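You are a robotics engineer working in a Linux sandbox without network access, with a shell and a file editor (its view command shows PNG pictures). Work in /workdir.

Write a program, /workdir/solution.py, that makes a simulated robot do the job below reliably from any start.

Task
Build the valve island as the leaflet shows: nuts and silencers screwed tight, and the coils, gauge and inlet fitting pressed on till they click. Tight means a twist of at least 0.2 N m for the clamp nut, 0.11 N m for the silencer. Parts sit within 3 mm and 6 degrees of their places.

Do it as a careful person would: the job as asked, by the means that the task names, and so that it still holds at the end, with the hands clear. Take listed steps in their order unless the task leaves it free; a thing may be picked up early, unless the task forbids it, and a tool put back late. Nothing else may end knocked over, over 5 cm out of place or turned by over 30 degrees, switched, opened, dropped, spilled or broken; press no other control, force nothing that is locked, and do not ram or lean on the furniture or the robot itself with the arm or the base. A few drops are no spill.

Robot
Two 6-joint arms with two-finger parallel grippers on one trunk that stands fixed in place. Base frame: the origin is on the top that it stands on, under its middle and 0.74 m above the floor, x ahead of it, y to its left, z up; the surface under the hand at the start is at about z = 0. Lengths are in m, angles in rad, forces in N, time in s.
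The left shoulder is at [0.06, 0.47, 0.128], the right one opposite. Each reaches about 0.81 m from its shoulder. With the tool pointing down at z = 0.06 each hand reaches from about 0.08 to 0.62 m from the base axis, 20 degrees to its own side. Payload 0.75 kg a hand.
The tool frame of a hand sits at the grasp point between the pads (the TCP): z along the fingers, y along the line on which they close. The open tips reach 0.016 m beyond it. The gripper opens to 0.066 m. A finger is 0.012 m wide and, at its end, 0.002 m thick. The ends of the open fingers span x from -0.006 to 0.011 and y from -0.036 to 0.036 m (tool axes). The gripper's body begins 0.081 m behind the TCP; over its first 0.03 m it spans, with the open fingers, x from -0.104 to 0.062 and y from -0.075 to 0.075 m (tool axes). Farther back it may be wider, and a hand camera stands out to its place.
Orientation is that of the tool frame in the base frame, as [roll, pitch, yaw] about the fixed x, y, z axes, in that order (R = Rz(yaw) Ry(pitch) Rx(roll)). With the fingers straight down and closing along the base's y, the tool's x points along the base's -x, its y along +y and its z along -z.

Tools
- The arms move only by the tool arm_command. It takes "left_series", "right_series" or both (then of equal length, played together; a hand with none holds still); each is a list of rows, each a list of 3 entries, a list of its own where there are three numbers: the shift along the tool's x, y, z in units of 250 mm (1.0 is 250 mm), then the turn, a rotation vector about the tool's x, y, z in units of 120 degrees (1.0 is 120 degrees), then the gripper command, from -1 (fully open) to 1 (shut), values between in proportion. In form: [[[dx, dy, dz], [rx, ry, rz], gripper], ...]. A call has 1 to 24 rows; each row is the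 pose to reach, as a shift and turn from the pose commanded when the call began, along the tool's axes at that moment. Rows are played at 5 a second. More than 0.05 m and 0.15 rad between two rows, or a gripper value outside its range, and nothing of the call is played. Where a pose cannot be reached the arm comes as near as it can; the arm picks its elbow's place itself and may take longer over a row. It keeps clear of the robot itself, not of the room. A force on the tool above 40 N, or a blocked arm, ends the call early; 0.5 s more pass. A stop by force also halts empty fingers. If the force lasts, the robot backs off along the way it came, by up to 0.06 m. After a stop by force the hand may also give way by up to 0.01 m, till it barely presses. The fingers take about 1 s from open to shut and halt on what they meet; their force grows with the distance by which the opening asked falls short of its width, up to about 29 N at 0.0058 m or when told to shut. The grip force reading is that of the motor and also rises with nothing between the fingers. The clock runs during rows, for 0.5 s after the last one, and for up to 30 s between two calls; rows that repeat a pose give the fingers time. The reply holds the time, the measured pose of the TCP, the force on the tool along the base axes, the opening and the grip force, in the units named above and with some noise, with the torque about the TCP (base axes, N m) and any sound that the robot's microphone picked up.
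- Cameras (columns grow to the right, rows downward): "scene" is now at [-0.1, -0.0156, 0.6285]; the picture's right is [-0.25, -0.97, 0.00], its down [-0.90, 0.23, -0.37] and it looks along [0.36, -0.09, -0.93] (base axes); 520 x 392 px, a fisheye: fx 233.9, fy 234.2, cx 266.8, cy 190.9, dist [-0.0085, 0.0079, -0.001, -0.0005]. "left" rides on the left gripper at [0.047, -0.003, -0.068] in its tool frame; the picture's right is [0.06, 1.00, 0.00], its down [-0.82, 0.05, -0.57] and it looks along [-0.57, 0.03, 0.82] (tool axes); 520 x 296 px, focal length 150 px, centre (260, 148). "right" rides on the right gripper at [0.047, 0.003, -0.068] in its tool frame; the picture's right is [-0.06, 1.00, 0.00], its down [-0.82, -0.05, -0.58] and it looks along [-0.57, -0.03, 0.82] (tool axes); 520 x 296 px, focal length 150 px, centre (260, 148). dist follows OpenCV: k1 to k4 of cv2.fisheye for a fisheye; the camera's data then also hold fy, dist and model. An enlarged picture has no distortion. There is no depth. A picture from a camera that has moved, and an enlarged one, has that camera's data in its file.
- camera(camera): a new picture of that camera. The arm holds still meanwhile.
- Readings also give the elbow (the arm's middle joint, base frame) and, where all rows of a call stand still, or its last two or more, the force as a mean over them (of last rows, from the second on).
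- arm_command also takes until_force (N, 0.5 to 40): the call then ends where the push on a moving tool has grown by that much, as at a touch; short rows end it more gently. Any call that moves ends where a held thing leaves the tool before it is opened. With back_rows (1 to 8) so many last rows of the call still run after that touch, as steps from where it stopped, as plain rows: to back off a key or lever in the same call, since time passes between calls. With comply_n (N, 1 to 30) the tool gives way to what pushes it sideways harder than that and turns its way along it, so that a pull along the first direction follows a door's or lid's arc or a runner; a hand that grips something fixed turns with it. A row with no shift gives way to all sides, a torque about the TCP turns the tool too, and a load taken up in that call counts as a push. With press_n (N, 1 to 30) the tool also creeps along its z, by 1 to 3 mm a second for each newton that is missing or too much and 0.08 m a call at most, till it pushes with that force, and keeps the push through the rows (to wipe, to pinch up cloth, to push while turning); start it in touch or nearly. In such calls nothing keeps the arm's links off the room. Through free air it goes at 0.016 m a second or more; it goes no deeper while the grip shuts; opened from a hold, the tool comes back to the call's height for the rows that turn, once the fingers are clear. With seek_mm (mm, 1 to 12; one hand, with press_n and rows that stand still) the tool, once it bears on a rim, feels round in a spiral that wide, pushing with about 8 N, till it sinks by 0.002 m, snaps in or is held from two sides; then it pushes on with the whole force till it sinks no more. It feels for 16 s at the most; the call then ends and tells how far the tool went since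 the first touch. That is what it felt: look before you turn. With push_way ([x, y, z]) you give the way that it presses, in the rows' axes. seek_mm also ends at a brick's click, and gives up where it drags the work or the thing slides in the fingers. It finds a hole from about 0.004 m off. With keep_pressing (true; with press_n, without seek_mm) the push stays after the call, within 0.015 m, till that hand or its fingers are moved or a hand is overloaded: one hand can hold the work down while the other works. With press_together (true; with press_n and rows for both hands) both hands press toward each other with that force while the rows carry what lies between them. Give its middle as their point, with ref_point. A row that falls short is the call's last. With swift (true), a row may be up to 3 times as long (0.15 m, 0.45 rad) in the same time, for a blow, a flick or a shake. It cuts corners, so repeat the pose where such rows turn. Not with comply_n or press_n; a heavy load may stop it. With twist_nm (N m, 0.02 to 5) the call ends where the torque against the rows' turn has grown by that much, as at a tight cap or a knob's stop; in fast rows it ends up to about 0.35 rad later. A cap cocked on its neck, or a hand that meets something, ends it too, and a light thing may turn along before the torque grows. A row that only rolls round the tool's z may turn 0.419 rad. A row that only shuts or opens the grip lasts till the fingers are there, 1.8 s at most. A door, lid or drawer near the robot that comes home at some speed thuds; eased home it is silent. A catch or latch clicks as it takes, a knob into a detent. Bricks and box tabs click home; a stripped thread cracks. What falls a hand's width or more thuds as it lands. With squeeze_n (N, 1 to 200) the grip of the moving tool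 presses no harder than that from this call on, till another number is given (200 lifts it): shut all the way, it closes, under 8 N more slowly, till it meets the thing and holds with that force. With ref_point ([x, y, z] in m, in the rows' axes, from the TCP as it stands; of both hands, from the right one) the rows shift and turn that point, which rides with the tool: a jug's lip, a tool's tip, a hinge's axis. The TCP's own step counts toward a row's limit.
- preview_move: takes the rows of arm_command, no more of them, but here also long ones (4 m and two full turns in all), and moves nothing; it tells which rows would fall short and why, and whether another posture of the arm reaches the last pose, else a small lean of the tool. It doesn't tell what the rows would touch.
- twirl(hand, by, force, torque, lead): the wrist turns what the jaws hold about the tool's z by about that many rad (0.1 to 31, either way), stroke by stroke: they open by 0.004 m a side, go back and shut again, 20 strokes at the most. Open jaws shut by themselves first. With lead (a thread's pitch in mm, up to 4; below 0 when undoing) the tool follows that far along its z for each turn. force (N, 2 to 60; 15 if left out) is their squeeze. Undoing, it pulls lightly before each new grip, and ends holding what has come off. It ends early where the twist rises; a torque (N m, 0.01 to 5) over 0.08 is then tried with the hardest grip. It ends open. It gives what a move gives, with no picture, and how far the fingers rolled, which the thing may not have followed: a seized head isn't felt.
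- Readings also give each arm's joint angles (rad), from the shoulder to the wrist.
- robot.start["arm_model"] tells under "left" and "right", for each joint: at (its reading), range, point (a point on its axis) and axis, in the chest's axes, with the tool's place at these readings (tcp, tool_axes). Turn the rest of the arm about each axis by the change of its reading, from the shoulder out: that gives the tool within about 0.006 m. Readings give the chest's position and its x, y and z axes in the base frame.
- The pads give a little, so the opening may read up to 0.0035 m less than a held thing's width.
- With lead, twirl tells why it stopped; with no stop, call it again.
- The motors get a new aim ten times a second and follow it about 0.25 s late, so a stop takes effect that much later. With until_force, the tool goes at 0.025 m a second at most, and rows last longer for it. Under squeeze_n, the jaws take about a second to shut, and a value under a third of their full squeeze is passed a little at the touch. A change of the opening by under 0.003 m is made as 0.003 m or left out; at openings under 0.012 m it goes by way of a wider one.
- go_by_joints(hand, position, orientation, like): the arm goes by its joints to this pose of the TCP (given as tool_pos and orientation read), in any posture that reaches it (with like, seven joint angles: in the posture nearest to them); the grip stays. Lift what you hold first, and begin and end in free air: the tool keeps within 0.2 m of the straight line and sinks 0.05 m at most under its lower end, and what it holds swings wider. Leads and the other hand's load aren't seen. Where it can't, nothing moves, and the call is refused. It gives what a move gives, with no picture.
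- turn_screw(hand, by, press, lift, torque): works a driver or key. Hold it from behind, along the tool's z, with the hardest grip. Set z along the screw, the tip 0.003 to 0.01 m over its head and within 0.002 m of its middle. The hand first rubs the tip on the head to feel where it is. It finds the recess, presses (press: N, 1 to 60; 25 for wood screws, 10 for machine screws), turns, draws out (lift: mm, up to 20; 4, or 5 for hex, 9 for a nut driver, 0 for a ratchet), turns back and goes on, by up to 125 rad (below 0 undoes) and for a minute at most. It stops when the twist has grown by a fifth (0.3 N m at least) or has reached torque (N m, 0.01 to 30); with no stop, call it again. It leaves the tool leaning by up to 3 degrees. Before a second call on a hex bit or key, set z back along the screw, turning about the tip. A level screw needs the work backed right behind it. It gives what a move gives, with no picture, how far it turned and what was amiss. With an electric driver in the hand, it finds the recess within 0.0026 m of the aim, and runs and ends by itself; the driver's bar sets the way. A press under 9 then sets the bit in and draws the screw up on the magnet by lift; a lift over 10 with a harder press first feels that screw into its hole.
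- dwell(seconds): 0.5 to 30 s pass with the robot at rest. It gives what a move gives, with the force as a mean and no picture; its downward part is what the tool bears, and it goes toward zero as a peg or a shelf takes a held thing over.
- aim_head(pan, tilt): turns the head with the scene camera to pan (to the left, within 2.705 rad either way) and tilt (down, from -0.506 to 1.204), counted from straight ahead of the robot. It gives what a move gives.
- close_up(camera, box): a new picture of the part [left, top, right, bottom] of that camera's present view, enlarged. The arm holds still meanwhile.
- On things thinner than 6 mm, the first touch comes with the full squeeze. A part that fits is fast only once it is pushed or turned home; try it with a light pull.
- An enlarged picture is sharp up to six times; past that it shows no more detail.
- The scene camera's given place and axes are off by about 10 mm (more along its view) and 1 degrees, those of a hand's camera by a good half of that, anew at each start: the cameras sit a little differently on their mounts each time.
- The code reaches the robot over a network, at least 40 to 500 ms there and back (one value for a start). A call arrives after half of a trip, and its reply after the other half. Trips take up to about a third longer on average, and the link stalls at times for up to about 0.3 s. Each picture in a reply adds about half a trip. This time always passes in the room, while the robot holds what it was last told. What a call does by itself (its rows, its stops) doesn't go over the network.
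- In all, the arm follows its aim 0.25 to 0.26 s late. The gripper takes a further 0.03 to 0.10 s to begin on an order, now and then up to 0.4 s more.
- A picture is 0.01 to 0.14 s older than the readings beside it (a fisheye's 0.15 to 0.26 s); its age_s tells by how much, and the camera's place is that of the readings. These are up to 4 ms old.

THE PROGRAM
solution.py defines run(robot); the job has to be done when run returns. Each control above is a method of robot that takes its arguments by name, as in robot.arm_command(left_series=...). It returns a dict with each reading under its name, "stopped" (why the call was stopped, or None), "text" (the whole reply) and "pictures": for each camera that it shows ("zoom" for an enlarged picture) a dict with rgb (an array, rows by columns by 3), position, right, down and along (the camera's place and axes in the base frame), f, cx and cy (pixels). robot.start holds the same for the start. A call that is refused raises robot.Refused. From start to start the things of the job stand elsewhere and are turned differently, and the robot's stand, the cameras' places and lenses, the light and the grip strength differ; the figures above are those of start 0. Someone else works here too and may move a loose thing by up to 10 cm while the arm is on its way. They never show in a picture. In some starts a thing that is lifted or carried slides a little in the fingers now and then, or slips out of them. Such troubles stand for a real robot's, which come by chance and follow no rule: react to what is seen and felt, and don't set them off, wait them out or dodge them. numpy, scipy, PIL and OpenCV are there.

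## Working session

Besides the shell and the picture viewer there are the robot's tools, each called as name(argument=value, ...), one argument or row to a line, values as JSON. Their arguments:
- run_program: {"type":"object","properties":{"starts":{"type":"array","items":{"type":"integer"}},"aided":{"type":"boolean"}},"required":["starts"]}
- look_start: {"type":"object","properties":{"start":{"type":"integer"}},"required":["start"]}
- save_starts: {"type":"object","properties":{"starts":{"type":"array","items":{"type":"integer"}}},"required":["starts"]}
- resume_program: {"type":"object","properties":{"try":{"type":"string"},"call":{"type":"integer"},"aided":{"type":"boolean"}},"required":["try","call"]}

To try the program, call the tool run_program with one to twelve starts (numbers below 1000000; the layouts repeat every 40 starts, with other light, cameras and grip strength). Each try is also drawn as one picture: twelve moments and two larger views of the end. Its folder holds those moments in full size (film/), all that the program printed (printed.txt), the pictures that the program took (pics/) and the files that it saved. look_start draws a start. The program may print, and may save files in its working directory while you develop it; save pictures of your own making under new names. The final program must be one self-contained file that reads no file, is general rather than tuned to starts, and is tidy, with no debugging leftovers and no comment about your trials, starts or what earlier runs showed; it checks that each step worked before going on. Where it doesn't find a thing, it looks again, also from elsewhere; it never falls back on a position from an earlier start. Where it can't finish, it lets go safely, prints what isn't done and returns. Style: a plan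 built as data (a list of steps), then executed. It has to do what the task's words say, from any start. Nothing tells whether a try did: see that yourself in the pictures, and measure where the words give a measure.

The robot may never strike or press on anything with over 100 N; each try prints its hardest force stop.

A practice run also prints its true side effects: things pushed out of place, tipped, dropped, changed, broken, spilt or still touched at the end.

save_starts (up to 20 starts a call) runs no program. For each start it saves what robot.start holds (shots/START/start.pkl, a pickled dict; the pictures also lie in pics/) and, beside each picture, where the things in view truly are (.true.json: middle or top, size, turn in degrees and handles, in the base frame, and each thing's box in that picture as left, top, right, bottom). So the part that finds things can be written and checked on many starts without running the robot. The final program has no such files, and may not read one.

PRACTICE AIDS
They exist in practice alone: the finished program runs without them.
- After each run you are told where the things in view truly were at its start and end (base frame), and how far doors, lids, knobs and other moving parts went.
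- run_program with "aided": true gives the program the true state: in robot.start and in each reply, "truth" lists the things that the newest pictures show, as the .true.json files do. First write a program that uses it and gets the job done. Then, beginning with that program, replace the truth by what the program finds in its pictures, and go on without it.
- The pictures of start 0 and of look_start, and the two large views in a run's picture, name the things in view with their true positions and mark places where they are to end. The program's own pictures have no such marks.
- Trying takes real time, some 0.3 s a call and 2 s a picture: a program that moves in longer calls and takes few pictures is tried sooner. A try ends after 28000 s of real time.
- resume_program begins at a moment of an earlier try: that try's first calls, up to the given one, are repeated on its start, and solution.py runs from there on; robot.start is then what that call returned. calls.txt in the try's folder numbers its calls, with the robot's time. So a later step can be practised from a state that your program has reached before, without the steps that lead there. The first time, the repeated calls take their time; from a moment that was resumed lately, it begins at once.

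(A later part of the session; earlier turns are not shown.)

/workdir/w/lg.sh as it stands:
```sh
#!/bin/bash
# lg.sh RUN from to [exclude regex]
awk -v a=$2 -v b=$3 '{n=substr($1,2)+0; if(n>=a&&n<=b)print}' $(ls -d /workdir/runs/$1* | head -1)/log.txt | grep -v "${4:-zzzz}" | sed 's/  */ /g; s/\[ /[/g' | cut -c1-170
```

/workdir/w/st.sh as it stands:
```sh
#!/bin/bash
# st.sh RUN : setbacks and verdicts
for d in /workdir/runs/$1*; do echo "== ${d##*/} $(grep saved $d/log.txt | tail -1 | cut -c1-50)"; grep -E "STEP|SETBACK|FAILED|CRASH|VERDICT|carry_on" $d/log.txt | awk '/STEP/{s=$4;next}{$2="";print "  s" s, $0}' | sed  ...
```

```bash
cd /workdir; cat src/85_worker.py
```

```text
# ---------------------------------------------------------------- handling parts

MOST_TRIES = 14
PITCH = 1.0 * MM
STROKE_END = 2.7        # the last joint turns this far to either side when screwing


def carry_on(actions):
    """Does each action, whatever becomes of the ones before."""
    for action in actions:
        try:
            action()
        except TROUBLES as trouble:
            print(trouble)
            DEV.say("carry_on", trouble if isinstance(trouble, Setback) else "CRASH " + traceback.format_exc())  #dev


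class Worker(Observer):
    """Carries out the steps of the plan."""

    def __init__(self, robot):
        super().__init__(robot)
        self.hold = self.current = self.view = None
        self.attempt, self.banned = None, []    # the (arm, tool pose) that is being tried, and those that have failed
        self.last_seen, self.lost = np.array([0.3, 0, 0]), False
        self.misses = 0     # tries in a row at taking up a part

    def install(self, step):
        """Brings a part to its seat, by way of new holds where needed; tells whether it is installed."""
        self.banned, self.current = [], self.bench.take_back(step) if step.again else None
        for _ in range(MOST_TRIES):
            self.attempt = None
            try:
                if self.hold is None:
                    self.fetch(step)
                if self.deliver(step):
                    return True
            except TROUBLES as trouble:
                print(f"{step.part}: {trouble}")
                DEV.say("SETBACK", trouble if isinstance(trouble, Setback) else "CRASH " + traceback.format_exc())  #dev
                self.recover(step)
        return False

    def recover(self, step):
        """Lets go of a part that is fast or has slipped and looks where it is, and lifts the hands off."""
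        hold, actions = self.hold, []
        if self.attempt is not None and (hold is None or hold.kept):
            self.banned.append(self.attempt)
        if hold is not None and (hold.part.fast or not hold.kept):
            actions = [self.release, functools.partial(self.review, hold.arm, hold.part, step)]
        carry_on(actions + [functools.partial(self.lift_off, arm) for arm in self.arms])

    def lift_off(self, arm):
        if self.hold is None and arm.opening < 0.005:
            arm.set_grip(0.02)
        if arm.tool[2, 3] < TRAVEL_HEIGHT:
            arm.line(shift(z=0.04) @ arm.tool, 0.3, free=False)

    def review(self, arm, part, step):
        """Looks at a part that has left the hand at its seat; one that has left it elsewhere counts as lost."""
        arm.set_grip(FULL_OPENING)
        away = norm(part.middle - apply(self.bench.manifold @ step.T, part.kind.centre))
        if away > step.slide * MM + 0.035 or self.sight_loose(arm, part, step) is None:
            raise self.lose(part)

    def lose(self, part):
        self.bench.loose.remove(part)
        self.last_seen, self.lost, self.attempt, self.misses = part.middle, True, None, 0
        return Setback(f"the {part.kind.name} is not where it was")

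    def stand_down(self):
        """Puts a part that is still in a hand back where it was taken up, and moves the hands clear."""
        def put_back():
            if not self.hold.part.fast:
                self.travel(self.hold.arm, self.goal_for(shift(z=0.03) @ self.former_spot().T), self.hold.load)
                self.put_down(self.former_spot())

        carry_on([put_back, self.release] * (self.hold is not None) + [functools.partial(self.park, arm) for arm in self.arms])

    # -- picking up

    def fetch(self, step):
        if self.lost or not any(part.kind is step.kind for part in self.bench.loose):
            self.lost = False
            self.search(step.kind, self.last_seen)
        rightward = self.bench.manifold[:3, 0]
        parts = sorted((p for p in self.bench.loose if p.kind is step.kind), key=lambda p: (p is not self.current, p.middle @ rightward))
        parts = [part for part in parts if part.fast] or parts
        if not parts:
            raise Setback(f"no {step.part} is to be found")
        for part in parts:
            try:
                hop = plan_hop(self.arms, self.bench, part, step, self.banned)
            except Setback:
                continue
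            self.current, self.last_seen, self.misses = part, part.middle, self.misses + 1
            if self.misses <= 3 or not self.drag(part, step):
                return self.pick(part, *self.approach(part, step, hop))
            break
        else:
            if not any(self.drag(part, step) for part in parts):
                for part in parts:
                    self.doubt(part)
        raise Setback(f"no hand could take the {step.part} where it lay")

    def doubt(self, part):
        """Forgets a part unless a close look finds it again."""
        self.bench.loose.remove(part)
        self.inspect(part.middle * (1, 1, 0))
        if not any(p.kind is part.kind and norm(p.middle - part.middle) < 0.03 for p in self.bench.loose):
            self.bench.refuted.append((part.kind, part.middle))

    def drag(self, part, step):
        """Drags a part into the open with the fingertips on its top; tells whether there was a way to try that."""
        on_bench = not part.fast and part.kind.lowest(part.T) < 0.025
        choice = plan_drag(self.arms, self.bench, part, self.banned) if on_bench else None
        if choice is None:
            return False
        (arm, T, way), middle, self.misses = choice, part.middle, 0
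        self.attempt, arm.grip = (arm, T), FULL_OPENING
        self.travel(arm, shift(z=LOOK_HEIGHT) @ T)
        seen = self.sight_loose(arm, part, step)
        if seen is None:
            raise self.lose(part)
        if norm(part.middle - middle) < 0.01:
            T = shift(*(apply(seen, part.kind.centre) - middle)) @ T
            arm.set_grip(DRAG_OPENING)
            arm.line(shift(z=0.012) @ T, 0.3, hold=1)
            arm.settle(shift(z=0.012) @ T, FINGERTIPS, across=MM, along=3 * MM, yaw=3 * DEG, tries=2)
            arm.line(T, 0.15, hold=1, free=False)
            start, aims = arm.tool, [shift(*(way * share)) @ arm.aim for share in np.linspace(-0.5, 1.15, 24).clip(0)]
            arm.play(aims, press_n=8, push_way=(arm.tool[:3, :3].T @ -EZ).tolist())
            part.T = shift(*(arm.tool - start)[:2, 3]) @ part.T
            DEV.say("dragged", (arm.tool - start)[:3, 3] / MM, arm.force)  #dev
            arm.line(shift(z=0.04) @ arm.tool, 0.3, free=False)
        self.attempt, self.current = None, part
        return True

    def approach(self, part, step, hop):
        """Brings a hand over the part and looks; returns the plan and the tool pose for the grasp."""
        for look in range(4):
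            arm, T = self.attempt = hop.arm, part.T @ hop.grasp
            arm.grip = FULL_OPENING
            self.travel(arm, shift(z=LOOK_HEIGHT) @ T)
            seen = self.sight_loose(arm, part, step)
            if seen is None:
                raise self.lose(part)
            hop = plan_hop(self.arms, self.bench, part, step, self.banned, hop)
            distance, angle = gap(shift(z=LOOK_HEIGHT) @ seen @ hop.grasp, arm.tool)
            if hop.arm is arm and distance < 0.03 and angle < 25 * DEG:
                self.attempt = arm, part.T @ hop.grasp
                return hop, seen @ hop.grasp
            self.banned += [self.attempt] * (look > 0)
        raise Setback(f"no steady view of the {part.kind.name}")

    def pick(self, part, hop, T):
        arm, name = hop.arm, part.kind.name
        arm.grip = Surroundings(self.bench, part).widest(part.T @ hop.grasp, hop.width, (9, 7, 5, 4, 3))
        high, low = shift(z=0.045) @ T, shift(z=0.022) @ T
        arm.run(arm.straight(arm.tool, high) + arm.straight(high, low)[1:], 0.4, hold=1)
        arm.settle(low, across=0.8 * MM, along=3 * MM, yaw=1.5 * DEG, tries=1)
        arm.line(T, 0.2, hold=1)
        DEV.say("at grasp", DEV.mmdeg(inv(T) @ arm.tool), arm.force)  #dev
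        if not -1.5 * MM < (arm.tool - T)[2, 3] < 1.2 * MM and arm.force[2] < 12:
            arm.line(T, 0.1, hold=1)
            DEV.say("at grasp", DEV.mmdeg(inv(T) @ arm.tool), arm.force)  #dev
        if (arm.tool - T)[2, 3] > 4.5 * MM:
            raise Setback(f"the fingers did not get down beside the {name}")
        held = inv(arm.tool) @ T @ inv(hop.grasp)
        arm.set_grip(0.0)
        DEV.say("gripped", arm.opening / MM, hop.width / MM, self.link.readings[arm.side + "_gripper_force"])  #dev
        if not -4.5 * MM < arm.opening - hop.width < 3.5 * MM:
            arm.set_grip(max(arm.opening, hop.width) + 0.008)
            raise Setback(f"the fingers did not close on the {name}")
        held[1, 3] = inv(hop.grasp)[1, 3]
        self.bench.loose.remove(part)
        self.hold = Hold(arm, part, held, hop.width, hop.spot, arm.tool)
        self.attempt, self.misses, self.link.sounds = None, 0, ""

    # -- bringing

    def deliver(self, step):
        """Takes the held part to its seat or to a place for a new hold; tells whether it is installed."""
        hold, spot = self.hold, self.hold.spot
        if spot is not None and spot.final and (hold.part.fast or self.stands_in(spot, step) and self.may_turn(spot, step)):
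            seat = self.turn_in_place(spot, step)
        else:
            spot = self.carry(step)
            seat = self.insert(spot, step) if spot.slide else self.put_down(spot)
        if spot.final:
            getattr(self, step.finish)(spot, step, seat)
            self.confirm(hold.arm, hold.part, step)
        else:
            self.release()
            hold.part.T = hold.part.T if spot.slide else spot.T
        return spot.final

    def goal_for(self, T):
        """The tool pose that gives the held part this pose."""
        return T @ inv(self.hold.T)

    def check_hold(self):
        if not self.hold.kept:
            raise Setback(f"the {self.hold.part.kind.name} has slipped out of the fingers")

    def carry(self, step):
        """Brings the held part over its spot; where it has shifted in the fingers, over one that suits the new hold."""
        hold, arm = self.hold, self.hold.arm
        for _ in range(3):
            spot, before, hold.spot = hold.spot or self.next_spot(step), hold.T, None
            self.attempt = arm, self.goal_for(spot.T)
            self.travel(arm, self.goal_for(shift(z=spot.slide + 0.02) @ spot.T), hold.load)
            self.check_hold()
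            self.view = self.look_at_load(spot)
            distance, angle = gap(self.goal_for(spot.T), spot.T @ inv(before))
            slant = np.arccos(np.clip(-hold.T[2, 2], -1, 1))
            if distance < 6 * MM and angle < 8 * DEG and slant < MOST_SLANT[step.finish if spot.final else None]:
                break
        return spot

    def next_spot(self, step):
        """Where to take the held part; back to where it came from if nothing can be done with this hold."""
        hold = self.hold
        try:
            return plan_hop(self.arms, self.bench, hold.part, step, self.banned, hold=hold).spot
        except Setback:
            self.banned.append((hold.arm, hold.origin))
            return self.former_spot()

    def former_spot(self):
        hold, kind = self.hold, self.hold.part.kind
        T = hold.origin @ hold.T
        return Spot(shift(z=max(kind.lowest(hold.part.T) - kind.lowest(T), 0)) @ T)

    def look_at_load(self, spot):
        hold = self.hold
        view = hold.arm.look(np.vstack([apply(hold.pose, hold.part.kind.corners), ball(spot.T[:3, 3] + EZ * spot.slide, 0.045)]))
        self.sight_held(hold.arm, view, hold)
        return view

    def seat_in(self, view, spot, step):
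        """The spot as this picture has it; a part whose turn does not matter keeps the turn that it has."""
        hold = self.hold
        manifold = self.sight_island(hold.arm, view, spot.T[:3, 3], moved_solids(hold.part.kind.shape.solid, hold.pose))
        seat = manifold @ inv(self.bench.manifold) @ spot.T
        if step.finish == "screw" or not spot.final:
            seat[:3, :3] = swing(hold.pose[:3, 2], seat[:3, 2]) @ hold.pose[:3, :3]
        DEV.say("off", DEV.mmdeg(inv(seat) @ hold.pose))  #dev
        return seat

    def hover(self, seat, height):
        hold, T = self.hold, self.goal_for(shift(z=height) @ seat)
        if abs((hold.arm.tool - T)[2, 3]) > 3 * MM:
            hold.arm.line(T, 0.15, hold=4)
        n = DEV.n  #dev
        yaw = min(0.6 * MM / hold.part.kind.radius, 1.5 * DEG)
        hold.arm.settle(T, hold.T[:3, 3], across=0.65 * MM, along=3 * MM, yaw=yaw, tries=4)
        DEV.say("settled", DEV.n - n, DEV.mmdeg(inv(seat) @ hold.pose))  #dev
        self.check_hold()

    def lower(self, seat, height, stride=2.5 * MM):
        """Lowers the held part by steps toward a height over its seat, until it is borne; returns its height."""
        hold, arm = self.hold, self.hold.arm
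        start, way = shift(*(seat - hold.pose)[:2, 3]) @ arm.tool, max(self.height_over(seat) - height, 0)
        for depth in np.linspace(0, way, int(np.ceil(way / stride)) + 1)[1:]:
            stopped = arm.line(shift(z=-depth) @ start, 0.08, hold=1, free=False)["stopped"]
            lag = (arm.tool - start)[2, 3] + depth
            DEV.say("lowered", lag / MM, DEV.mmdeg(inv(seat) @ hold.pose), arm.force)  #dev
            self.check_hold()
            if stopped or lag > 3.5 * MM or lag > 1.5 * MM and arm.force[2] > 5:
                break
        return self.height_over(seat)

    def height_over(self, seat):
        return (self.hold.pose - seat)[2, 3]

    def push(self, arm, force):
        """Pushes straight down until the force has grown by so much; the push ends with the call."""
        down = arm.aim[:3, :3] @ arm.tool[:3, :3].T @ -EZ
        depths = np.linspace(0, 0.012 + 0.003 * force, 20)[1:]
        if not arm.play([shift(*(down * depth)) @ arm.aim for depth in depths], until_force=force)["stopped"]:
            arm.play([shift(*(-down * depths[-1] * share)) @ arm.aim for share in (0.25, 0.5, 0.75, 1)])
        DEV.say("pushed", force, self.link.readings[arm.side + "_ft_force"], arm.tool[:3, 3] / MM)  #dev

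    def feel_in(self):
        arm = self.hold.arm
        arm.play([arm.aim] * 2, press_n=8, seek_mm=4, push_way=(arm.tool[:3, :3].T @ -EZ).tolist())
        self.push(arm, 1)

    def put_down(self, spot):
        self.hold.arm.line(self.goal_for(shift(z=FALLS[-1] / 2) @ spot.T), 0.15, hold=1, free=False)
        self.lower(spot.T, -6 * MM)
        return spot.T

    def insert(self, spot, step):
        """Sets the held part into its port or onto its pins as far as it slides; returns its seat."""
        hold, view = self.hold, self.view
        for _ in range(3):
            self.hover(self.seat_in(view, spot, step), spot.slide + 6.5 * MM)
            seat = self.seat_in(self.look_at_load(spot), spot, step)
            self.hover(seat, spot.slide + 4 * MM)
            if self.enters(spot, step, seat, 1.1 * MM):
                return seat
            self.feel_in()
            felt = shift(*(hold.pose - seat)[:2, 3]) @ seat
            DEV.say("FELT", DEV.mmdeg(inv(seat) @ hold.pose))  #dev
            if gap(felt, seat)[0] < 4.5 * MM and self.enters(spot, step, felt, 1.8 * MM):
                return felt
            hold.arm.line(self.goal_for(shift(z=spot.slide + 0.018) @ seat), 0.15, hold=2, free=False)
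            self.check_hold()
            view = self.look_at_load(spot)
        raise Setback(f"the {step.part} does not go in")

    def enters(self, spot, step, seat, slack):
        """Lowers the part and tells whether it goes in: by its depth or, where a thread stops it early, by a look."""
        if self.lower(seat, spot.slide - 8 * MM) < spot.slide - 4.5 * MM and not (step.thread and step.in_port):
            return True
        return step.thread > 0 and norm(self.seen_offset(spot, step, seat)[:2]) < slack

    def seen_offset(self, spot, step, seat):
        """How far from its seat a new picture shows the held part."""
        view = self.look_at_load(spot)
        with contextlib.suppress(Setback):
            seat = self.seat_in(view, spot, step)
        return (self.hold.pose - seat)[:3, 3]

    def stands_in(self, spot, step):
        """Whether the held part was taken up from its own port, stud or pins."""
        offset = inv(spot.T) @ self.hold.part.T
        round_part = step.kind.turns > 4
        return (norm(offset[:2, 3]) < 3.5 * MM and offset[2, 2] > np.cos(8 * DEG)
                and offset[2, 3] < spot.slide + (3 if round_part else -4) * MM and (round_part or offset[0, 0] > np.cos(10 * DEG)))

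    def may_turn(self, spot, step):
        """Whether the hand has room to give its turn to a part that is in its place."""
        hold, around = self.hold, Surroundings(self.bench)
        start, end = hold.arm.joints, hold.arm.solve(self.goal_for(spot.T))
        poses = [shift(z=spot.slide / 2) @ hold.arm.tool_at(q) for q in np.linspace(start, end, 12)]
        return step.finish != "press" or all(min(around.finger_room(T, hold.width), around.palm_room(T)) > MM for T in poses)

    def turn_in_place(self, spot, step):
        """Gives its turn to a part that is in its place already; returns its seat."""
        hold = self.hold
        hold.spot, seat = None, hold.arm.drift @ spot.T
        seat[:2, 3] = hold.pose[:2, 3]
        if step.finish == "press":
            self.look_at_load(spot)
            self.square_up(seat)
        return seat

    def square_up(self, seat, most=2 * np.pi):
        """Turns the held part, where it stands, to agree with its seat."""
        arm = self.hold.arm
        q = arm.solve(self.goal_for(pose(seat[:3, :3], self.hold.pose[:3, 3])))
        if np.abs(q - arm.joints).max() < most:
            arm.run([q], 0.7, hold=1, free=False)

    # -- making fast

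    def bed(self, spot, step, seat):
        """Lowers the held part until it is borne; returns how high over its seat a look then shows it."""
        self.lower(seat, 3 * MM, 6 * MM)
        self.lower(seat, -6 * MM)
        offset = self.seen_offset(spot, step, seat)
        if norm(offset[:2]) > 3.5 * MM or offset[2] > spot.slide - 2 * MM:
            raise Setback(f"the {step.part} does not go down to its seat")
        return offset[2]

    def lay(self, spot, step, seat):
        height = self.bed(spot, step, seat)
        for force in (8, 14):
            if height > 3 * MM:
                self.push(self.hold.arm, force)
                height = self.seen_offset(spot, step, seat)[2]
        self.release()

    def press(self, spot, step, seat):
        """Presses the part home in the grip or, if it slides there, with the fingertips on its top."""
        hold, arm = self.hold, self.hold.arm
        self.link.sounds = ""
        self.bed(spot, step, seat)
        seat = step.kind.nearest(seat, hold.pose)
        if step.kind.turns > 4 and abs(rotvec(inv(seat) @ hold.pose)[2]) > 3 * DEG:
            self.square_up(seat, most=0.7)
        hold.part.fast = True
        home = self.clicks(arm, (20, 27)) or self.is_fast()
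        self.release()
        if not home:
            top = apply(hold.part.T, 2 * step.kind.centre)
            arm.set_grip(hold.width / 2)
            arm.line(shift(*(top + EZ * 5 * MM - apply(arm.tool, FINGERTIPS))) @ arm.tool, 0.3, hold=2)
            home = self.clicks(arm, (20, 27, 33))
            arm.line(shift(z=0.04) @ arm.tool, 0.3, free=False)
        if not home:
            raise Setback(f"the {step.part} did not click")

    def clicks(self, arm, forces):
        for force in forces:
            if not self.link.heard_click:
                self.push(arm, force)
        return self.link.heard_click

    def is_fast(self):
        """Tries the held part with a light pull."""
        arm = self.hold.arm
        aim, height = arm.aim, arm.tool[2, 3]
        arm.line(shift(z=0.0065) @ arm.tool, 0.2, hold=1, free=False)
        fast = arm.tool[2, 3] - height < 3 * MM and arm.force[2] < -8 and self.hold.kept
        DEV.say("pulled", (arm.tool[2, 3] - height) / MM, arm.force)  #dev
        arm.play([aim] * 2)
        return fast

    def roll(self, by, sink=0.0, rest=0, **options):
        """Turns the hand about the axis of the held part while it sinks by so much."""
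        arm, axis, count = self.hold.arm, shift(*self.hold.T[:2, 3]), int(abs(by) / 0.4) + 1
        aims = [arm.aim @ axis @ spin(by * k / count) @ shift(z=sink * k / count) @ inv(axis) for k in range(1, count + 1)]
        return arm.play(aims + aims[-1:] * rest, **options)

    def screw(self, spot, step, seat):
        """Turns the part stroke by stroke, with the hand following the thread down, until it is tight."""
        hold, arm, part = self.hold, self.hold.arm, self.hold.part
        axis, margin = apply(hold.pose, EZ * inv(hold.T)[2, 3]), 0.13
        lowest = seat[2, 3] + spot.slide * step.in_port + FINGERTIPS[2] + 6 * MM
        if axis[2] < lowest - 2 * MM:       # the part has slid up between the fingers
            axis[2] = lowest
            self.regrip(axis, firmly=False)
        for _ in range(20):
            start = arm.joints[5]
            by = min(STROKE_END - start, 2 * np.pi * step.turns - part.turned)
            stopped = self.roll(by, PITCH * by / (2 * np.pi), twist_nm=step.torque)["stopped"]
            part.turned += arm.joints[5] - start
            axis[2] = max(axis[2] - PITCH * (arm.joints[5] - start) / (2 * np.pi), lowest)
            self.log("turned", part.turned, seat)  #dev
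            self.check_hold()
            if not part.fast and (by > 1.5 or stopped):
                if not self.is_fast():
                    raise Setback(f"the thread of the {step.part} has not caught")
                part.fast = True
            if part.turned > 2 * np.pi * (step.turns - 0.1) or stopped and self.tighten(step.torque + margin, seat):
                return self.release()
            margin = max(margin - 0.015 * bool(stopped), 0.07)
            self.regrip(axis, firmly=bool(stopped))
            self.log("back", part.turned, seat)  #dev
        raise Setback(f"the {step.part} does not get tight")

    def regrip(self, axis, firmly):
        """Opens, turns back and takes hold at a point of the part's axis; for a firm twist, with the middle of the pads."""
        hold, arm = self.hold, self.hold.arm
        arm.set_grip(hold.width + 0.012)
        hold.T[:2, 3] = 0
        if axis[2] - arm.tool[2, 3] > 1.5 * MM:
            arm.line(pose(arm.tool[:3, :3], axis), 0.2, hold=1)
        else:
            arm.play([shift(*(0.7 * (axis - arm.tool[:3, 3]))) @ arm.aim])
        self.roll((-1.5 if firmly else -STROKE_END) - arm.joints[5])
        if firmly:
            hold.T[0, 3] = 2.5 * MM
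            arm.settle(shift(*(axis - apply(arm.tool, EX * 2.5 * MM))) @ arm.tool, across=0.8 * MM, along=1.5 * MM, yaw=1, tries=2)
        arm.set_grip(0.0)
        self.check_hold()

    def log(self, tag, turned, seat):  #dev
        arm = self.hold.arm; r = self.link.readings  #dev
        DEV.say(tag, turned, (arm.tool - seat)[:3, 3] / MM, "j6", arm.joints[5], "lag", (arm.joints_of(arm.aim) - arm.joints)[5] * 1e3, "tq", float(np.dot(r[arm.side + "_wrist_torque"], arm.read[:3, 2])), r[arm.side + "_ft_force"], arm.opening / MM)  #dev

    def tighten(self, torque, seat):
        """Turns on in small steps; tells whether the twist reaches a torque before the stroke ends or the fingers slide."""
        hold, arm, twists = self.hold, self.hold.arm, [0.0] * 3
        start = hold.pose
        while len(twists) < 33 and arm.joints[5] < 2.95 and norm((hold.pose - start)[:2, 3]) < 2.5 * MM:
            self.roll(0.035, rest=1)
            twists.append(arm.twist)
            self.log("tighten", 0, seat)  #dev
            if np.mean(twists[-3:]) > torque:
                return True
            if len(twists) > 8 and max(twists[-6:]) < 0.1:
                break
        return False

    def release(self):
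        """Lets go and lifts the hand off."""
        hold, arm = self.hold, self.hold.arm
        hold.part.T, self.hold = hold.pose, None
        opening = Surroundings(self.bench).widest(arm.tool, hold.width, (6, 4, 3, 2))
        self.bench.loose.append(hold.part)
        arm.set_grip(opening)
        arm.line(shift(z=0.055) @ arm.tool, 0.3, free=False)

    def confirm(self, arm, part, step):
        """Looks whether the part sits at its place, and books it as installed if so."""
        kind, seat = part.kind, self.bench.manifold @ step.T
        self.review(arm, part, step)
        offset = inv(seat) @ kind.nearest(part.T, seat)
        DEV.say("RESULT", step.part, DEV.mmdeg(shift(*-kind.centre) @ offset @ shift(*kind.centre)), DEV.true(part.kind.name, part.middle))  #dev
        error = apply(offset, kind.centre) - kind.centre - EZ * max(step.thread * MM - step.turns * PITCH, 0)
        angle = np.arccos(min(offset[2, 2], 1)) if step.thread else norm(rotvec(offset))
        if norm(error[:2]) > (3 if step.finish == "lay" else 6) * MM or abs(error[2]) > 3.2 * MM or angle > 6.5 * DEG:
            raise Setback(f"the {step.part} does not sit at its place")
        self.bench.loose.remove(part)
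        self.bench.installed.append(Part(kind, step.T))
```

```bash
cd /workdir; cp -r src w/src_029; w/st.sh 029 130; cat src/95_dev.py | head -60
```

```text
== 029_start18 [1831 3274s] saved real 2744 cpu 482
 2  s19 [1252 the inlet fitting is not where it was
 s19 [1476 no inlet fitting is to be found
 2  s19 [1516 no hand could take the inlet fitting where it lay
 s19 [1559 the inlet fitting is not where it was
 2  s19 [1698 no inlet fitting is to be found
 s19 [1830 FAILED 19 inlet fitting
 s19 [1837 VERDICT gauge:[0 0 0] y134 t0; inlet fitting:?
== 029_start19 [1445 1923s] saved real 1828 cpu 107
 3  s12 [608 arm_command was refused: row 1 steps farther than a row can; nothing moved
 s12 [638 the right arm was stopped:  4 (right hand): the force on the tool passed its limit at 49 N (the readings are from after 
 s19 [1421 the inlet fitting does not sit at its place
 s19 [1452 VERDICT gauge:?; inlet fitting:[0 0 -1] y-26 t0
== 029_start20 [1126 1689s] saved real 1658 cpu 99
 s19 [1133 VERDICT silencer:?; gauge:?; inlet fitting:?
== 029_start21 [1378 2009s] saved real 1921 cpu 132
 s18 [1053 the fingers did not close on the gauge
 s18 [1111 the gauge is not where it was
 2  s19 [1320 the inlet fitting does not sit at its place
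 s19 [1385 VERDICT gauge:?; inlet fitting:[0 0 -1] y-27 t0
== 029_start23 [1217 2051s] saved real 1844 cpu 110
 s10 [503 no hand could take the clamp bar where it lay
 s12 [709 the clamp nut has slipped out of the fingers
 2  s19 [1161 the inlet fitting does not sit at its place
 s19 [1224 VERDICT gauge:?; inlet fitting:[0 0 -1] y-24 t0
== 029_start24 [1177 1776s] saved real 1681 cpu 112
 s0 [49 the right arm was stopped:  8 (right hand): the held thing left the tool
 s0 [52 carry_on the silencer is not where it was
 s10 [604 the clamp bar does not go down to its seat
 s12 [722 the right arm was stopped:  7 (right hand): the held thing left the tool
 s12 [725 carry_on the clamp nut is not where it was
 s19 [1184 VERDICT gauge:[0 0 0] y135 t0; inlet fitting:[0 0 -1] y-29 t0
== 029_start25 [1349 1459s] saved real 1555 cpu 166
 s3 [747 the seal plate is not where it was
 s10 [1144 the clamp bar does not sit at its place
 s10 [1156 the clamp bar does not go down to its seat
 s10 [1161 the right arm was stopped:  4 (right hand): the arm was blocked
 s10 [1164 the clamp bar has slipped out of the fingers
 2  s10 [1172 no hand could take the clamp bar where it lay
 s10 [1192 the clamp bar is not where it was
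 s10 [1215 the right arm was stopped:  4 (right hand): the force on the tool passed its limit at 44 N (the readings are from after
 s10 [1216 FAILED 10 clamp bar
 s19 [1319 the manifold is not seen well enough
 s19 [1356 VERDICT clamp bar:[-15 0 0] y-9 t0; clamp nut:?; clamp nut:?; coil:?; coil:?; coil:?; coil:?; gauge:[0 0 0] y130 t0; in
== 029_start26 [1444 1927s] saved real 1908 cpu 153
 s0 [85 the thread of the silencer has not caught
 s0 [87 the left arm was stopped:  5 (left hand): the held thing left the tool
 s0 [90 carry_on the silencer is not where it was
 s0 [107 the silencer is not where it was
 s10 [663 no hand could take the clamp bar where it lay
 s19 [1112 no hand could take the inlet fitting where it lay
 s19 [1183 the inlet fitting is not where it was
 s19 [1423 the inlet fitting does not sit at its place
 s19 [1451 VERDICT gauge:?; inlet fitting:?
== 029_start27 [2055 2267s] saved real 2142 cpu 178
 s5 [441 the fingers did not close on the seal plate
 s5 [445 the seal plate is not where it was
 s10 [715 the clamp bar does not go down to its seat
 s13 [950 the right arm was stopped:  10 (right hand): the force on the tool passed its limit at 40 N (the readings are from after
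 2  s17 [1228 no hand could take the coil where it lay
 s17 [1369 the coil is not where it was
 5  s17 [1408 no hand could take the coil where it lay
 s17 [1552 FAILED 17 coil
 s19 [2062 VERDICT silencer:?; coil:?; gauge:?; inlet fitting:?
== 029_start28 [1117 2151s] saved real 2107 cpu 366
 s10 [556 the clamp bar does not go down to its seat
 s10 [559 the clamp bar has slipped out of the fingers
 s10 [569 no hand can bring the clamp bar to its place
 s10 [571 no hand could take the clamp bar where it lay
 s10 [579 the clamp bar is not where it was
 3  s10 [622 no hand could take the clamp bar where it lay
 s10 [710 FAILED 10 clamp bar
 s19 [1124 VERDICT silencer:?; clamp bar:?; clamp nut:?; clamp nut:?; coil:?; coil:?; coil:?; coil:?; gauge:?; inlet fitting:?
== 029_start30 [1270 1493s] saved real 1550 cpu 118
 s3 [330 the fingers did not close on the seal plate
 s3 [335 the seal plate is not where it was
 8  s10 [926 the clamp bar does not sit at its place
 s10 [1071 FAILED 10 clamp bar
 s19 [1277 VERDICT clamp bar:[-1 -1 10] y0 t8; clamp nut:?; clamp nut:?; coil:?; coil:?; coil:?; coil:?; gauge:[0 0 0] y136 t0; in
== 029_start31 [2469 3978s] saved real 3315 cpu 558
 s1 [150 the right arm was stopped:  9 (right hand): the held thing left the tool
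 s1 [153 carry_on the silencer is not where it was
 7  s1 [286 no silencer is to be found
 s1 [1062 FAILED 1 silencer
 s10 [1355 no hand could take the clamp bar where it lay
 s19 [2476 VERDICT silencer:?; gauge:[0 0 0] y133 t0; inlet fitting:[0 0 -1] y22 t0


import re, pickle, time, os, sys, traceback
from PIL import Image
np.set_printoptions(precision=2, suppress=True, linewidth=200)
class Dev:
    def __init__(s): s.n = 0; s.clock = 0; s.ims = []; s.t0 = time.time(); s.truth = []; s.calls = []; s.f = None; s.echo = False; s.c0 = time.process_time()
    def call(s, control, arguments, reply):
        s.n += 1; s.clock = reply.get('clock', s.clock)
        if reply.get('truth'): s.truth = reply['truth']
        r = dict(reply); r['pictures'] = {k: {a: b for a, b in p.items() if a != 'rgb'} for k, p in (reply.get('pictures') or {}).items()}
        with open('calls.pkl', 'ab') as f: pickle.dump((control, arguments, r), f)
        keys = ('clock', 'left_', 'right_', 'chest', 'head')
        extra = [l for l in reply['text'].split('\n') if l.strip() and not l.startswith(keys) and 'joints allow' not in l and 'stops so far' not in l]
        if control not in ('camera', 'close_up', 'preview_move') and (extra or reply.get('stopped')): s.say('   >', control, {k: v for k, v in arguments.items() if 'series' not in k and k != 'push_way'}, re.sub('; the commanded pose[^|]*', '', ' | '.join(extra))[:300])
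    def say(s, *a):
        a = [f'[{s.n} {s.clock:.0f}s]'] + [round(float(x), 2) if isinstance(x, (float, np.floating)) else x for x in a]
        if s.echo: print(*a)
        else:
            with open('log.txt', 'a') as f: print(*a, file=f)
    def true(s, name, near):
        c = [t for t in (s.truth.get('things', []) if isinstance(s.truth, dict) else s.truth) if name in t['name'] and norm(np.subtract(t['centre'], near)) < .05]
        if not c: return ''
        t = min(c, key=lambda t: norm(np.subtract(t['centre'], near))); return 'TRUE %s y%d t%d' % (np.round(np.multiply(t['centre'], 1e3)).astype(int), t['yaw'], t['tilt'])
    def mmdeg(s, T): x = untwist(T); return np.r_[x[:3] * 1e3, x[3:] / DEG]
    def raw(s, tag, views, fit, blockers, **extra):
        V = [(cv2.imencode('.jpg', np.nan_to_num(v.rgb).clip(0, 255).astype(np.uint8), [cv2.IMWRITE_JPEG_QUALITY, 96])[1], v.f, v.centre, v.T, v.up) for v in views]
        with open('raw.pkl', 'ab') as f: pickle.dump(dict(n=s.n, tag=tag, views=V, T=fit.T, score=fit.score, edges=fit.edges, blockers=blockers.astype(np.float32), **extra), f)
    def show(s, tag, view, shape, fit, blockers=NO_SOLIDS):
        im = np.nan_to_num(view.rgb).clip(0, 255).astype(np.uint8).copy()
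        edges, _ = visible(shape, fit.T, view, blockers); used, uv, n, off, st = match_edges(view, fit.T, edges, 2)
        for p, o, k in zip(view.project(apply(fit.T, used[:, :3])), off, st):
            cv2.circle(im, tuple(np.round(p * 16).astype(int).tolist()), 8, (0, 255, 0) if k > .3 and abs(o) < 1.3 else (255, 0, 0), -1, cv2.LINE_AA, 4)
        cv2.putText(im, f'{s.n} {tag} {fit.score:.2f} e{fit.edges:.2f}', (2, 14), 0, .5, (255, 255, 0))
        os.makedirs('dbg', exist_ok=True); Image.fromarray(im).save(f'dbg/{s.n:04d}_{len(s.ims):03d}_{tag.replace(" ", "_")}.jpg', quality=88); s.ims.append(tag)
    def snap(s, tag, view):
        im = np.nan_to_num(view.rgb).clip(0, 255).astype(np.uint8).copy(); cv2.putText(im, f'{s.n} {tag}', (2, 14), 0, .5, (255, 255, 0))
        os.makedirs('dbg', exist_ok=True); Image.fromarray(im).save(f'dbg/{s.n:04d}_{len(s.ims):03d}_{tag.replace(" ", "_")}.jpg', quality=88); s.ims.append(tag)
    def keep(s, name, obj): pickle.dump(obj, open(name + '.pkl', 'wb'))
    def state(s, w):
        b = w.bench; parts = lambda ps: [(p.kind.name, p.T, p.score) for p in ps]
        return dict(n=s.n, step=getattr(s, 'step', 0), gains=w.link.gains, head=w.head_correction, manifold=b.manifold, holder=b.holder, rack=b.rack, leaflet=vars(b.leaflet), strays=b.strays, loose=parts(b.loose), installed=parts(b.installed),
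                    arms=[{**{k: v for k, v in vars(a).items() if k not in ('link', 'sightings')}, 'sightings': [vars(x) for x in a.sightings]} for a in w.arms])
    def save(s, w): os.makedirs('st', exist_ok=True); s.keep(f'st/{s.n}', s.state(w)); s.say('saved', 'real', int(time.time() - s.t0), 'cpu', int(time.process_time() - s.c0))
    def load(s, robot, path):
        d = pickle.load(open(path, 'rb')); s.n = d['n']; s.step = d.get('step', len(d['installed']))
        robot.start['pictures'] = {**{a['side']: a['lens'] for a in d['arms']}, 'scene': d['arms'][0]['lens']}
        w = Worker(robot); b = w.bench; w.link.gains = d['gains']; w.head_correction = d['head']; b.manifold, b.holder, b.rack = d['manifold'], d['holder'], d['rack']; vars(b.leaflet).update(d['leaflet']); b.strays = d.get('strays', [])
        b.loose, b.installed = ([Part(KINDS[n], T, sc) for n, T, sc in d[k]] for k in ('loose', 'installed'))
        for a, e in zip(w.arms, d['arms']): vars(a).update(e); a.sightings = [Sighting(**x) for x in e['sightings']]
        return w
DEV = Dev()
```

```bash
cd /workdir; cat src/30_parts.py
```

```text
# ---------------------------------------------------------------- the things of the job
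# The manifold's frame: x to the right as seen from its label, y to the rear, origin on its top face.

STATIONS = (-60, -20, 20, 60)
STUDS = ((-92, -14), (92, -14))
REAR_PORTS = ((-138, 18), (138, 18))
FRONT_PORTS = ((-138, -19), (138, -19))
HOLDER_HOLES = ((-75, 4.9), (-25, 4.9), (25, 4.15), (75, 4.15))
MANIFOLD_TOP, RACK_TOP, HOLDER_TOP = 32, 14, 18


def manifold_shape():
    s = Shape(4).box((311.4, 69.3), -26, 0, STEEL).box((348, 70), -MANIFOLD_TOP, -26, BLACK)
    s.edge[s.edge[:, 2] < -MM, 12] = 0      # its lower edges lie in shadow
    for rear, front, stud in zip(REAR_PORTS, FRONT_PORTS, STUDS):
        s.disc(5.5, 0, STEEL, rear).disc(4.7, 0, STEEL, front).round(2.8, 0, 61, STEEL, stud)
    for x in STATIONS:
        for y in (-10, 0, 10):
            s.disc(2.5, 0, BLACK, (x, y))
        for y in (-21, 21):
            s.round(2.9, 0, 16.5, STEEL, (x, y), rims=(True, False)).round(2.9, 16.5, 18, STEEL, (x, y), 2.2, (False, True))
    return s


def holder_shape():
    s = Shape(4).box((196, 36.4), -HOLDER_TOP, 0, BLACK)
    for x, radius in HOLDER_HOLES:
        s.disc(radius, 0, BLACK, (x, 0))
    return with_tabs(s, 29, -HOLDER_TOP)


def rack_shape():
    return with_tabs(Shape(4).box((178, 42), -RACK_TOP, 0, BLACK), 32, -RACK_TOP)


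def with_tabs(shape, y, z):
    for side in (-1, 1):
        shape.box((22, 22), z, z + 3, STEEL, (0, side * y)).round(5, z + 3, z + 7, STEEL, (0, side * y))
    return shape


def valve_shape(paint):
    return (Shape(2.5).box((23.5, 57), 0, 31.9, paint).round(4.4, 32, 53.4, BRASS, (0, 15), rims=(True, False))
            .round(4.4, 53.4, 55, BRASS, (0, 15), tip=3, rims=(False, True)))


def plate_shape(size, height, paint, holes, step):
    s = Shape(step).box(size, 0, height, paint)
    for at, radius in holes:
        s.disc(radius, height, BLACK, at).disc(radius, 0, BLACK, at, -EZ)
    return s


def seal_shape():
    holes = [((0, y), 2.7) for y in (-10, 0, 10)] + [((0, y), 3.4) for y in (-21, 21)]
    return plate_shape((24, 56), 6, GREEN, holes, 2.2)


def bar_shape():
    s = plate_shape((207.4, 17.7), 10, STEEL, [((x, 0), 3.75) for x, _ in STUDS], 2.2)
    s.edge[np.abs(s.edge[:, 3]) < 0.999, 12] *= 3       # only its ends and holes tell where it is along its length
    return s


def coil_shape():
    return (Shape().box((22.3, 22.3), 0, 25.2, BLACK).round(7.6, 25.2, 25.8, STEEL, rims=(False, True))
            .disc(4.7, 25.8, BLACK).disc(4.8, 0, BLACK, up=-EZ))


def nut_shape():
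    return (Shape().round(8, 0, 5, BRASS, rims=(True, False)).polygon(12, 13, 5, 15, BRASS)
            .disc(3.25, 15, BLACK).disc(3.25, 0, BLACK, up=-EZ))


def gauge_shape():
    return (Shape(rolls=True).round(3.8, 0, 12, STEEL, rims=(True, False)).round(6.6, 12, 20.7, BRASS, rims=(True, False))
            .round(16, 20.7, 35.1, BLACK).round(14.15, 35.1, 36.1, STEEL, rims=(False, True)).disc(1.55, 36.8, BLACK))


def fitting_shape():
    return (Shape(1.5, rolls=True).round(3.85, 0, 11, STEEL, rims=(True, False)).polygon(6, 8.5, 11, 19.4, STEEL)
            .round(7.16, 19.4, 29.5, STEEL, rims=(False, False)).round(7.3, 29.5, 33.2, BLUE).disc(4, 33.2, BLACK))


def silencer_shape():
    return (Shape(1.8, rolls=True).round(3.95, 0, 2.8, BRASS, rims=(True, False))
            .round(4.6, 2.8, 8, BRASS, rims=(False, False)).polygon(6, 11, 8, 16, BRASS)
            .round(9, 16, 44.1, SINTER, rims=(False, False)).round(9, 44.1, 47.5, SINTER, tip=7, rims=(False, True))
            .disc(9.1, 16, SINTER))


def pinches(points, axes, width, depths, cost=0.0, slants=range(0, 360, 15)):
    """Ways to hold a part: a point of it between the pads, the closing axis, the width, the point's z in the tool."""
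    return [(np.array(point) * MM, axis, width * MM, depth * MM, cost + 0.1 * i + 0.25 * k, np.multiply(slants, DEG))
            for i, point in enumerate(points) for axis in axes for k, depth in enumerate(depths)]


@dataclass(eq=False)
class Kind:
    """A sort of part. Its frame has z up as it is installed, and the origin under its middle."""
    name: str
    shape: Shape
    paint: int          # the colour by which it is first noticed
    rests: list         # directions of its own that may point down when it lies still; the usual one first
    holds: list
    turns: int = 1      # it looks the same after this share of a turn about z
    flips: bool = False  # it is the same upside down
    dial: bool = False  # its needle, which points along x, tells how it is turned
    eyelets: tuple = ()  # the holes of a long part

    def __post_init__(self):
        self.cloud = self.shape.cloud
        self.corners = self.cloud[ConvexHull(self.cloud).vertices]
        self.centre = EZ * self.cloud[:, 2].max() / 2
        self.radius = np.linalg.norm(self.corners - self.centre, axis=1).max()
        self.area = self.shape.skin[self.shape.skin[:, 7] == self.paint, 6].sum() / 6
        flips = [np.eye(4)] + [pose(rot(EX * np.pi), 2 * self.centre)] * self.flips
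        self.symmetries = [spin(2 * np.pi * k / self.turns) @ F for F in flips for k in range(1 if self.dial else self.turns)]

    def resting(self, down, yaw, spot):
        """Its pose when it rests with that direction down and its middle over the spot."""
        down = unit(np.asarray(down, float))
        R = rot(EZ * yaw) @ (rot(EX * np.pi) if down[2] > 0.999 else swing(down, -EZ))
        height = ((self.corners - self.centre) @ down).max()
        return pose(R, np.asarray(spot) + EZ * height - R @ self.centre)

    def lowest(self, T):
        """The height of what it rests on; the corners of a hexagon on a round body do not count."""
        return apply(T, self.corners)[:, 2].min() + 1.2 * MM * (self.turns == 6 and abs(T[2, 2]) < 0.5)

    def nearest(self, T, to):
        """Of the poses that look like T, the one turned least from another."""
        return max((T @ S for S in self.symmetries), key=lambda U: np.trace(U[:3, :3].T @ to[:3, :3]))


ALL_ROUND, ABOUT_X = circle(12)[:6], circle(24)[[0, 1, -1]]
VALVE_RESTS = [-EZ, EX, -EX, EY, -EY, (0, -0.49, 0.87)]
VALVE_HOLDS = (pinches([(0, y, 22) for y in (0, 7, -7, 14)], [EX], 24, (4, 11))
               + pinches([(0, 0, 22)], [EY], 58, (4, 11), 1.5) + pinches([(0, -12, 16)], [EZ], 32, (7, 11), 1.0))
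KINDS = {k.name: k for k in (
    Kind("blue valve", valve_shape(BLUE), BLUE, VALVE_RESTS, VALVE_HOLDS),
    Kind("red valve", valve_shape(RED), RED, VALVE_RESTS, VALVE_HOLDS),
    Kind("silver valve", valve_shape(STEEL), STEEL, VALVE_RESTS, VALVE_HOLDS),
    Kind("seal plate", seal_shape(), GREEN, [-EZ, EX],
         pinches([(0, y, 3) for y in (0, 8, -8, 15, -15)], [EX], 24, (13.2, 14.5)) + pinches([(0, 0, 3)], [EY], 56, (13.2,), 1.5)
         + pinches([(0, 0, 3)], [EZ], 6, (7,), 1.0), 2, True),
    Kind("clamp bar", bar_shape(), STEEL, [-EZ, EY],
         pinches([(x, 0, 5) for x in (0, 12, -12)], [EY], 18, (12.6, 14))
         + pinches([(x, 0, 5) for x in (38, -38)], [EY], 18, (12.6, 14), 1.5) + pinches([(0, 0, 5)], [EZ], 10, (9,), 1.0),
         2, True, eyelets=tuple((x * MM, 0, 5 * MM) for x, _ in STUDS)),
    Kind("clamp nut", nut_shape(), BRASS, [-EZ, EZ, circle(12, np.pi / 12)[0]],
         pinches([(0, 0, 10)], circle(12, np.pi / 12)[:6], 25.1, (11.5, 13)), 12),
    Kind("coil", coil_shape(), BLACK, [-EZ, EZ, EX], pinches([(0, 0, 17), (0, 0, 9)], [EX, EY], 22.5, (7.5, 11)), 4),
    Kind("silencer", silencer_shape(), SINTER, [EY, EZ],
         pinches([(0, 0, 33), (0, 0, 24)], ALL_ROUND, 18, (4, 8, 11)) + pinches([(0, 0, 12)], ABOUT_X, 20, (9, 11), 2)
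         + pinches([(0, 0, 33), (0, 0, 24)], ABOUT_X[1:], 18, (11,), 1) + pinches([(0, 0, 1.5)], [EX], 9, (9,), 4)
         + pinches([(0, 0, 23.7)], [EZ], 47.5, (11,), 6), 6),
    Kind("gauge", gauge_shape(), BLACK, [-EZ, EZ, EY, (0, 0.85, -0.52)],
         pinches([(0, 0, 28)], ALL_ROUND, 32, (6, 10)) + pinches([(0, 0, 28)], circle(36)[:18], 32, (11, 14), 0.3, [0])
         + pinches([(0, 0, 18)], [EZ], 36, (11,), 6), 24, dial=True),
    Kind("inlet fitting", fitting_shape(), BLUE, [EY, -EZ, EZ],
         pinches([(0, 0, 26)], ALL_ROUND, 14, (7, 10, 12)) + pinches([(0, 0, 26)], ABOUT_X[1:], 14, (12,), 1)
         + pinches([(0, 0, 26)], circle(24)[:12], 14, (9, 12), 0.2, [0])
         + pinches([(0, 0, 4)], [EX], 7.8, (10.5,), 4) + pinches([(0, 0, 16.6)], [EZ], 33, (11.5,), 6), 6),
)}
MANIFOLD, HOLDER, RACK = manifold_shape(), holder_shape(), rack_shape()


@dataclass(eq=False)
class Part:
    """One real part and where it is believed to be."""
    kind: Kind
    T: np.ndarray
    score: float = 1.0
    fast: bool = False      # it is fast on the manifold, so that it cannot be lifted
    turned: float = 0.0     # how far it has been screwed on

    @property
    def middle(self):
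        return apply(self.T, self.kind.centre)


@dataclass(frozen=True)
class Step:
    """A part to install: its seat on the manifold (mm), the way it slides to it, and how it is made fast."""
    part: str
    seat: tuple
    slide: float
    finish: str = "lay"     # "lay", "press" or "screw"
    yaw: float = 0.0
    torque: float = 0.0     # the least twist that counts as tight
    thread: float = 0.0     # the share of the slide that it has to be screwed
    in_port: bool = False   # it can stand in its port while the hand takes a new hold
    turns: float = np.inf   # it is screwed on no farther than this for now
    again: bool = False     # it is on its seat from an earlier step

    @property
    def kind(self):
        return KINDS[self.part]

    @property
    def T(self):
        return shift(*np.multiply(self.seat, MM)) @ spin(self.yaw * DEG)


LEFT_NUT, RIGHT_NUT = (Step("clamp nut", (*stud, 48), 13, "screw", torque=0.2, thread=6.5) for stud in STUDS)
PLAN = (
    [Step("silencer", (*port, -8), 8, "screw", torque=0.11, thread=7, in_port=True) for port in REAR_PORTS]
    + [Step("seal plate", (x, 0, 0), 18) for x in STATIONS]
    + [Step(f"{colour} valve", (x, 0, 6), 12) for colour, x in zip(("blue", "red", "blue", "silver"), STATIONS)]
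    + [Step("clamp bar", (0, -14, 38), 23)]
    + [replace(LEFT_NUT, turns=5.3), RIGHT_NUT, replace(LEFT_NUT, again=True)]     # one tight nut alone would tilt the bar
    + [Step("coil", (x, 15, 38), 23, "press") for x in STATIONS]
    + [Step("gauge", (*FRONT_PORTS[0], -12), 12, "press", yaw=225, in_port=True),
       Step("inlet fitting", (*FRONT_PORTS[1], -11), 11, "press", yaw=90)]
)
```

```bash
cd /workdir; grep -n "STEP 1[01] " runs/029_start{25,28,30,24,27}/log.txt; w/lg.sh 029_start28 440 562 "saved" | tail -48
```

```text
runs/029_start25/log.txt:417:[1097 1039s] STEP 10 clamp bar
runs/029_start28/log.txt:419:[526 1085s] STEP 10 clamp bar
runs/029_start30/log.txt:447:[883 1063s] STEP 10 clamp bar
runs/029_start24/log.txt:410:[573 914s] STEP 10 clamp bar
runs/029_start24/log.txt:473:[632 1000s] STEP 11 clamp nut
runs/029_start27/log.txt:450:[682 1103s] STEP 10 clamp bar
runs/029_start27/log.txt:510:[741 1200s] STEP 11 clamp nut
[514 1068s] lowered -2.19 [0.65 0.5 8.79 -0.33 -0.12 0.2 ] [-1.5 1.4 0.3]
[515 1070s] lowered -2.16 [0.32 0.6 6.49 -0.1 -0.02 0.19] [4.9 -9.8 -3.3]
[516 1071s] lowered 0.37 [0.36 0.58 6.7 -0.16 -0.13 0.17] [4.8 -7.4 -2.1]
[517 1073s] lowered 0.24 [0.49 0.42 4.26 0.17 -0.15 0.36] [1.5 -1.2 0.8]
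[518 1075s] lowered -0.14 [0.54 0.43 2.87 0.17 -0.25 0.24] [4.7 -8.5 -2. ]
[519 1076s] lowered 1.33 [0.54 0.68 1.99 0.28 -0.26 0.27] [4.7 -9.4 0. ]
[520 1079s] lowered 2.5 [0.77 0.98 0.98 0.17 -0.82 0.3 ] [2. -4.2 8.1]
[521 1079s] held 0.85 [-0.24 0.23 0.41] [-0.67 0.38 -0.23]
[522 1079s] island 2 0.78 1208.99 [0.4 0.11 -0.4 ] [0.17 -0.22 0.2 ]
[522 1079s] off [0.71 -0.32 0.4 -0.72 -1.36 0.08]
[526 1085s] island 1 0.85 1309.02 [0.04 -0.36 -0.36] [-0.04 -0.33 0.11]
[526 1085s] seated silver valve 0.83 [0.42 -0.72 -1.22 -1.05 -0.59 0.11] [0.83 0.83 0.74 0.63]
[526 1085s] RESULT silver valve [0.13 -0.21 -1.23 -1.05 -0.59 0.11] TRUE [300 -60 66] y-90 t0
[526 1085s] STEP 10 clamp bar
[526 1085s] hop clamp bar left cost 2.13 legs 1 slant 15.0 checked 10 [440.41 5.76 1.08 -0.89 -0.42 161.45] -> [292.13 -0.99 70.08 0. 0. 89.48]
[530 1094s] eyelet [120. 121. 122. 241. 241. 241. 108. 108. 91.] [-16. -8. -8. -2. -1. -1. 8. 8. 14.]
[530 1094s] part clamp bar 0.97 [2.47 -0.29 0.63] low 1.49
[531 1094s] neighbours 1 0.0 0.0 [0. 0. 0.] [0. 0. 0.]
[531 1094s] hop clamp bar left cost 2.16 legs 1 slant 15.0 checked 3 [442.82 5.43 0.23 -0.08 0.4 161.25] -> [292.13 -0.99 70.08 0. 0. 89.48]
[534 1103s] at grasp [1.59 1.87 0.98 -0.75 0.77 0.06] [-0.8 0.2 12.8]
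[535 1105s] gripped 17.6 18.0 33.0
[540 1114s] eyelet [123. 125. 126. 122. 199. 200. 198. 199. 101.] [-9. -7. -6. -5. -0. 0. 0. 1. 8.]
[540 1114s] held 0.7 [-0.17 -0.11 0.83] [-0.39 -1.08 0.08]
[540 1114s] island 1 0.77 812.47 [-0.53 -0.12 -0.26] [0.28 -0.55 0.03]
[540 1114s] off [-0.2 -0.78 43.81 0.1 1.53 0.03]
[542 1121s] settled 1 [0.19 0.18 30.97 -0.06 0.05 0.04]
[544 1121s] eyelet [123. 209. 208. 208. 209. 209. 210. 103. 106.] [-9. -1. -1. -0. -0. 0. 0. 8. 10.]
[544 1121s] held 0.69 [0.51 -0.06 -0.4 ] [0.23 0.04 -0.06]
[544 1121s] island 1 0.74 817.52 [-0.27 -0.04 -0.04] [-0.01 -0.59 0.06]
[544 1121s] off [-0.03 1.35 31.06 0.28 -0.3 0.03]
[547 1129s] settled 2 [-0.11 -0.01 25.7 -0.06 -0.04 -0.16]
[548 1130s] lowered 1.08 [-0.77 -0.53 24.64 -0.17 0.19 -0.14] [1.4 -2.5 0.6]
[549 1132s] lowered 2.75 [-0.89 -0.66 24.17 -0.28 0.26 -0.12] [1.5 -2.4 4.3]
[550 1133s] lowered 4.89 [-0.89 -0.66 24.17 -0.28 0.26 -0.12] [-0.6 0.7 5.9]
[551 1140s] > arm_command {'press_n': 8, 'seek_mm': 4} the left tool went since the first touch: [-0.0025, 0.0048, -0.0139] | stopped in row 2 (left hand): it sank and be
[552 1141s] > arm_command {'until_force': 1} stopped in row 3 (left hand): the force on the tool changed by as much as was asked
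[552 1141s] pushed 1 [-2.1, 2.9, -2.4] [289.14 4.16 97.14]
[552 1141s] FELT [3.07 2.38 10.11 -0.4 2.81 -1.68]
[553 1143s] lowered 3.56 [-0.03 -0.22 10.11 -0.45 2.92 -1.67] [-0.4 3. 9.7]
[554 1144s] lowered 2.2 [0.07 -0.21 10.01 -0.39 2.98 -1.68] [1.2 -1. 8.7]
[556 1144s] eyelet [129. 151. 149. 233. 233. 232. 232. 118. 118.] [-15. -5. -4. 2. 2. 2. 2. 8. 8.]
[556 1144s] held 0.81 [-4.55 0.1 1.31] [0.27 -4.24 -0.05]
[556 1144s] island 1 0.69 771.41 [-0.22 0.01 -0.09] [0.13 -0.46 0.13]
[556 1144s] off [-2.86 3.23 10.56 -0.17 7.45 -1.79]
[556 1144s] SETBACK the clamp bar does not go down to its seat
[557 1150s] > arm_command {} stopped in row 8 (left hand): the held thing left the tool
[557 1150s] hop clamp bar left cost 5.87 legs 1 slant 8.98 checked 5 [442.82 5.43 0.23 -0.08 0.4 161.25] -> [292.13 -0.99 70.08 0. 0. 89.48]
[559 1153s] SETBACK the clamp bar has slipped out of the fingers
```

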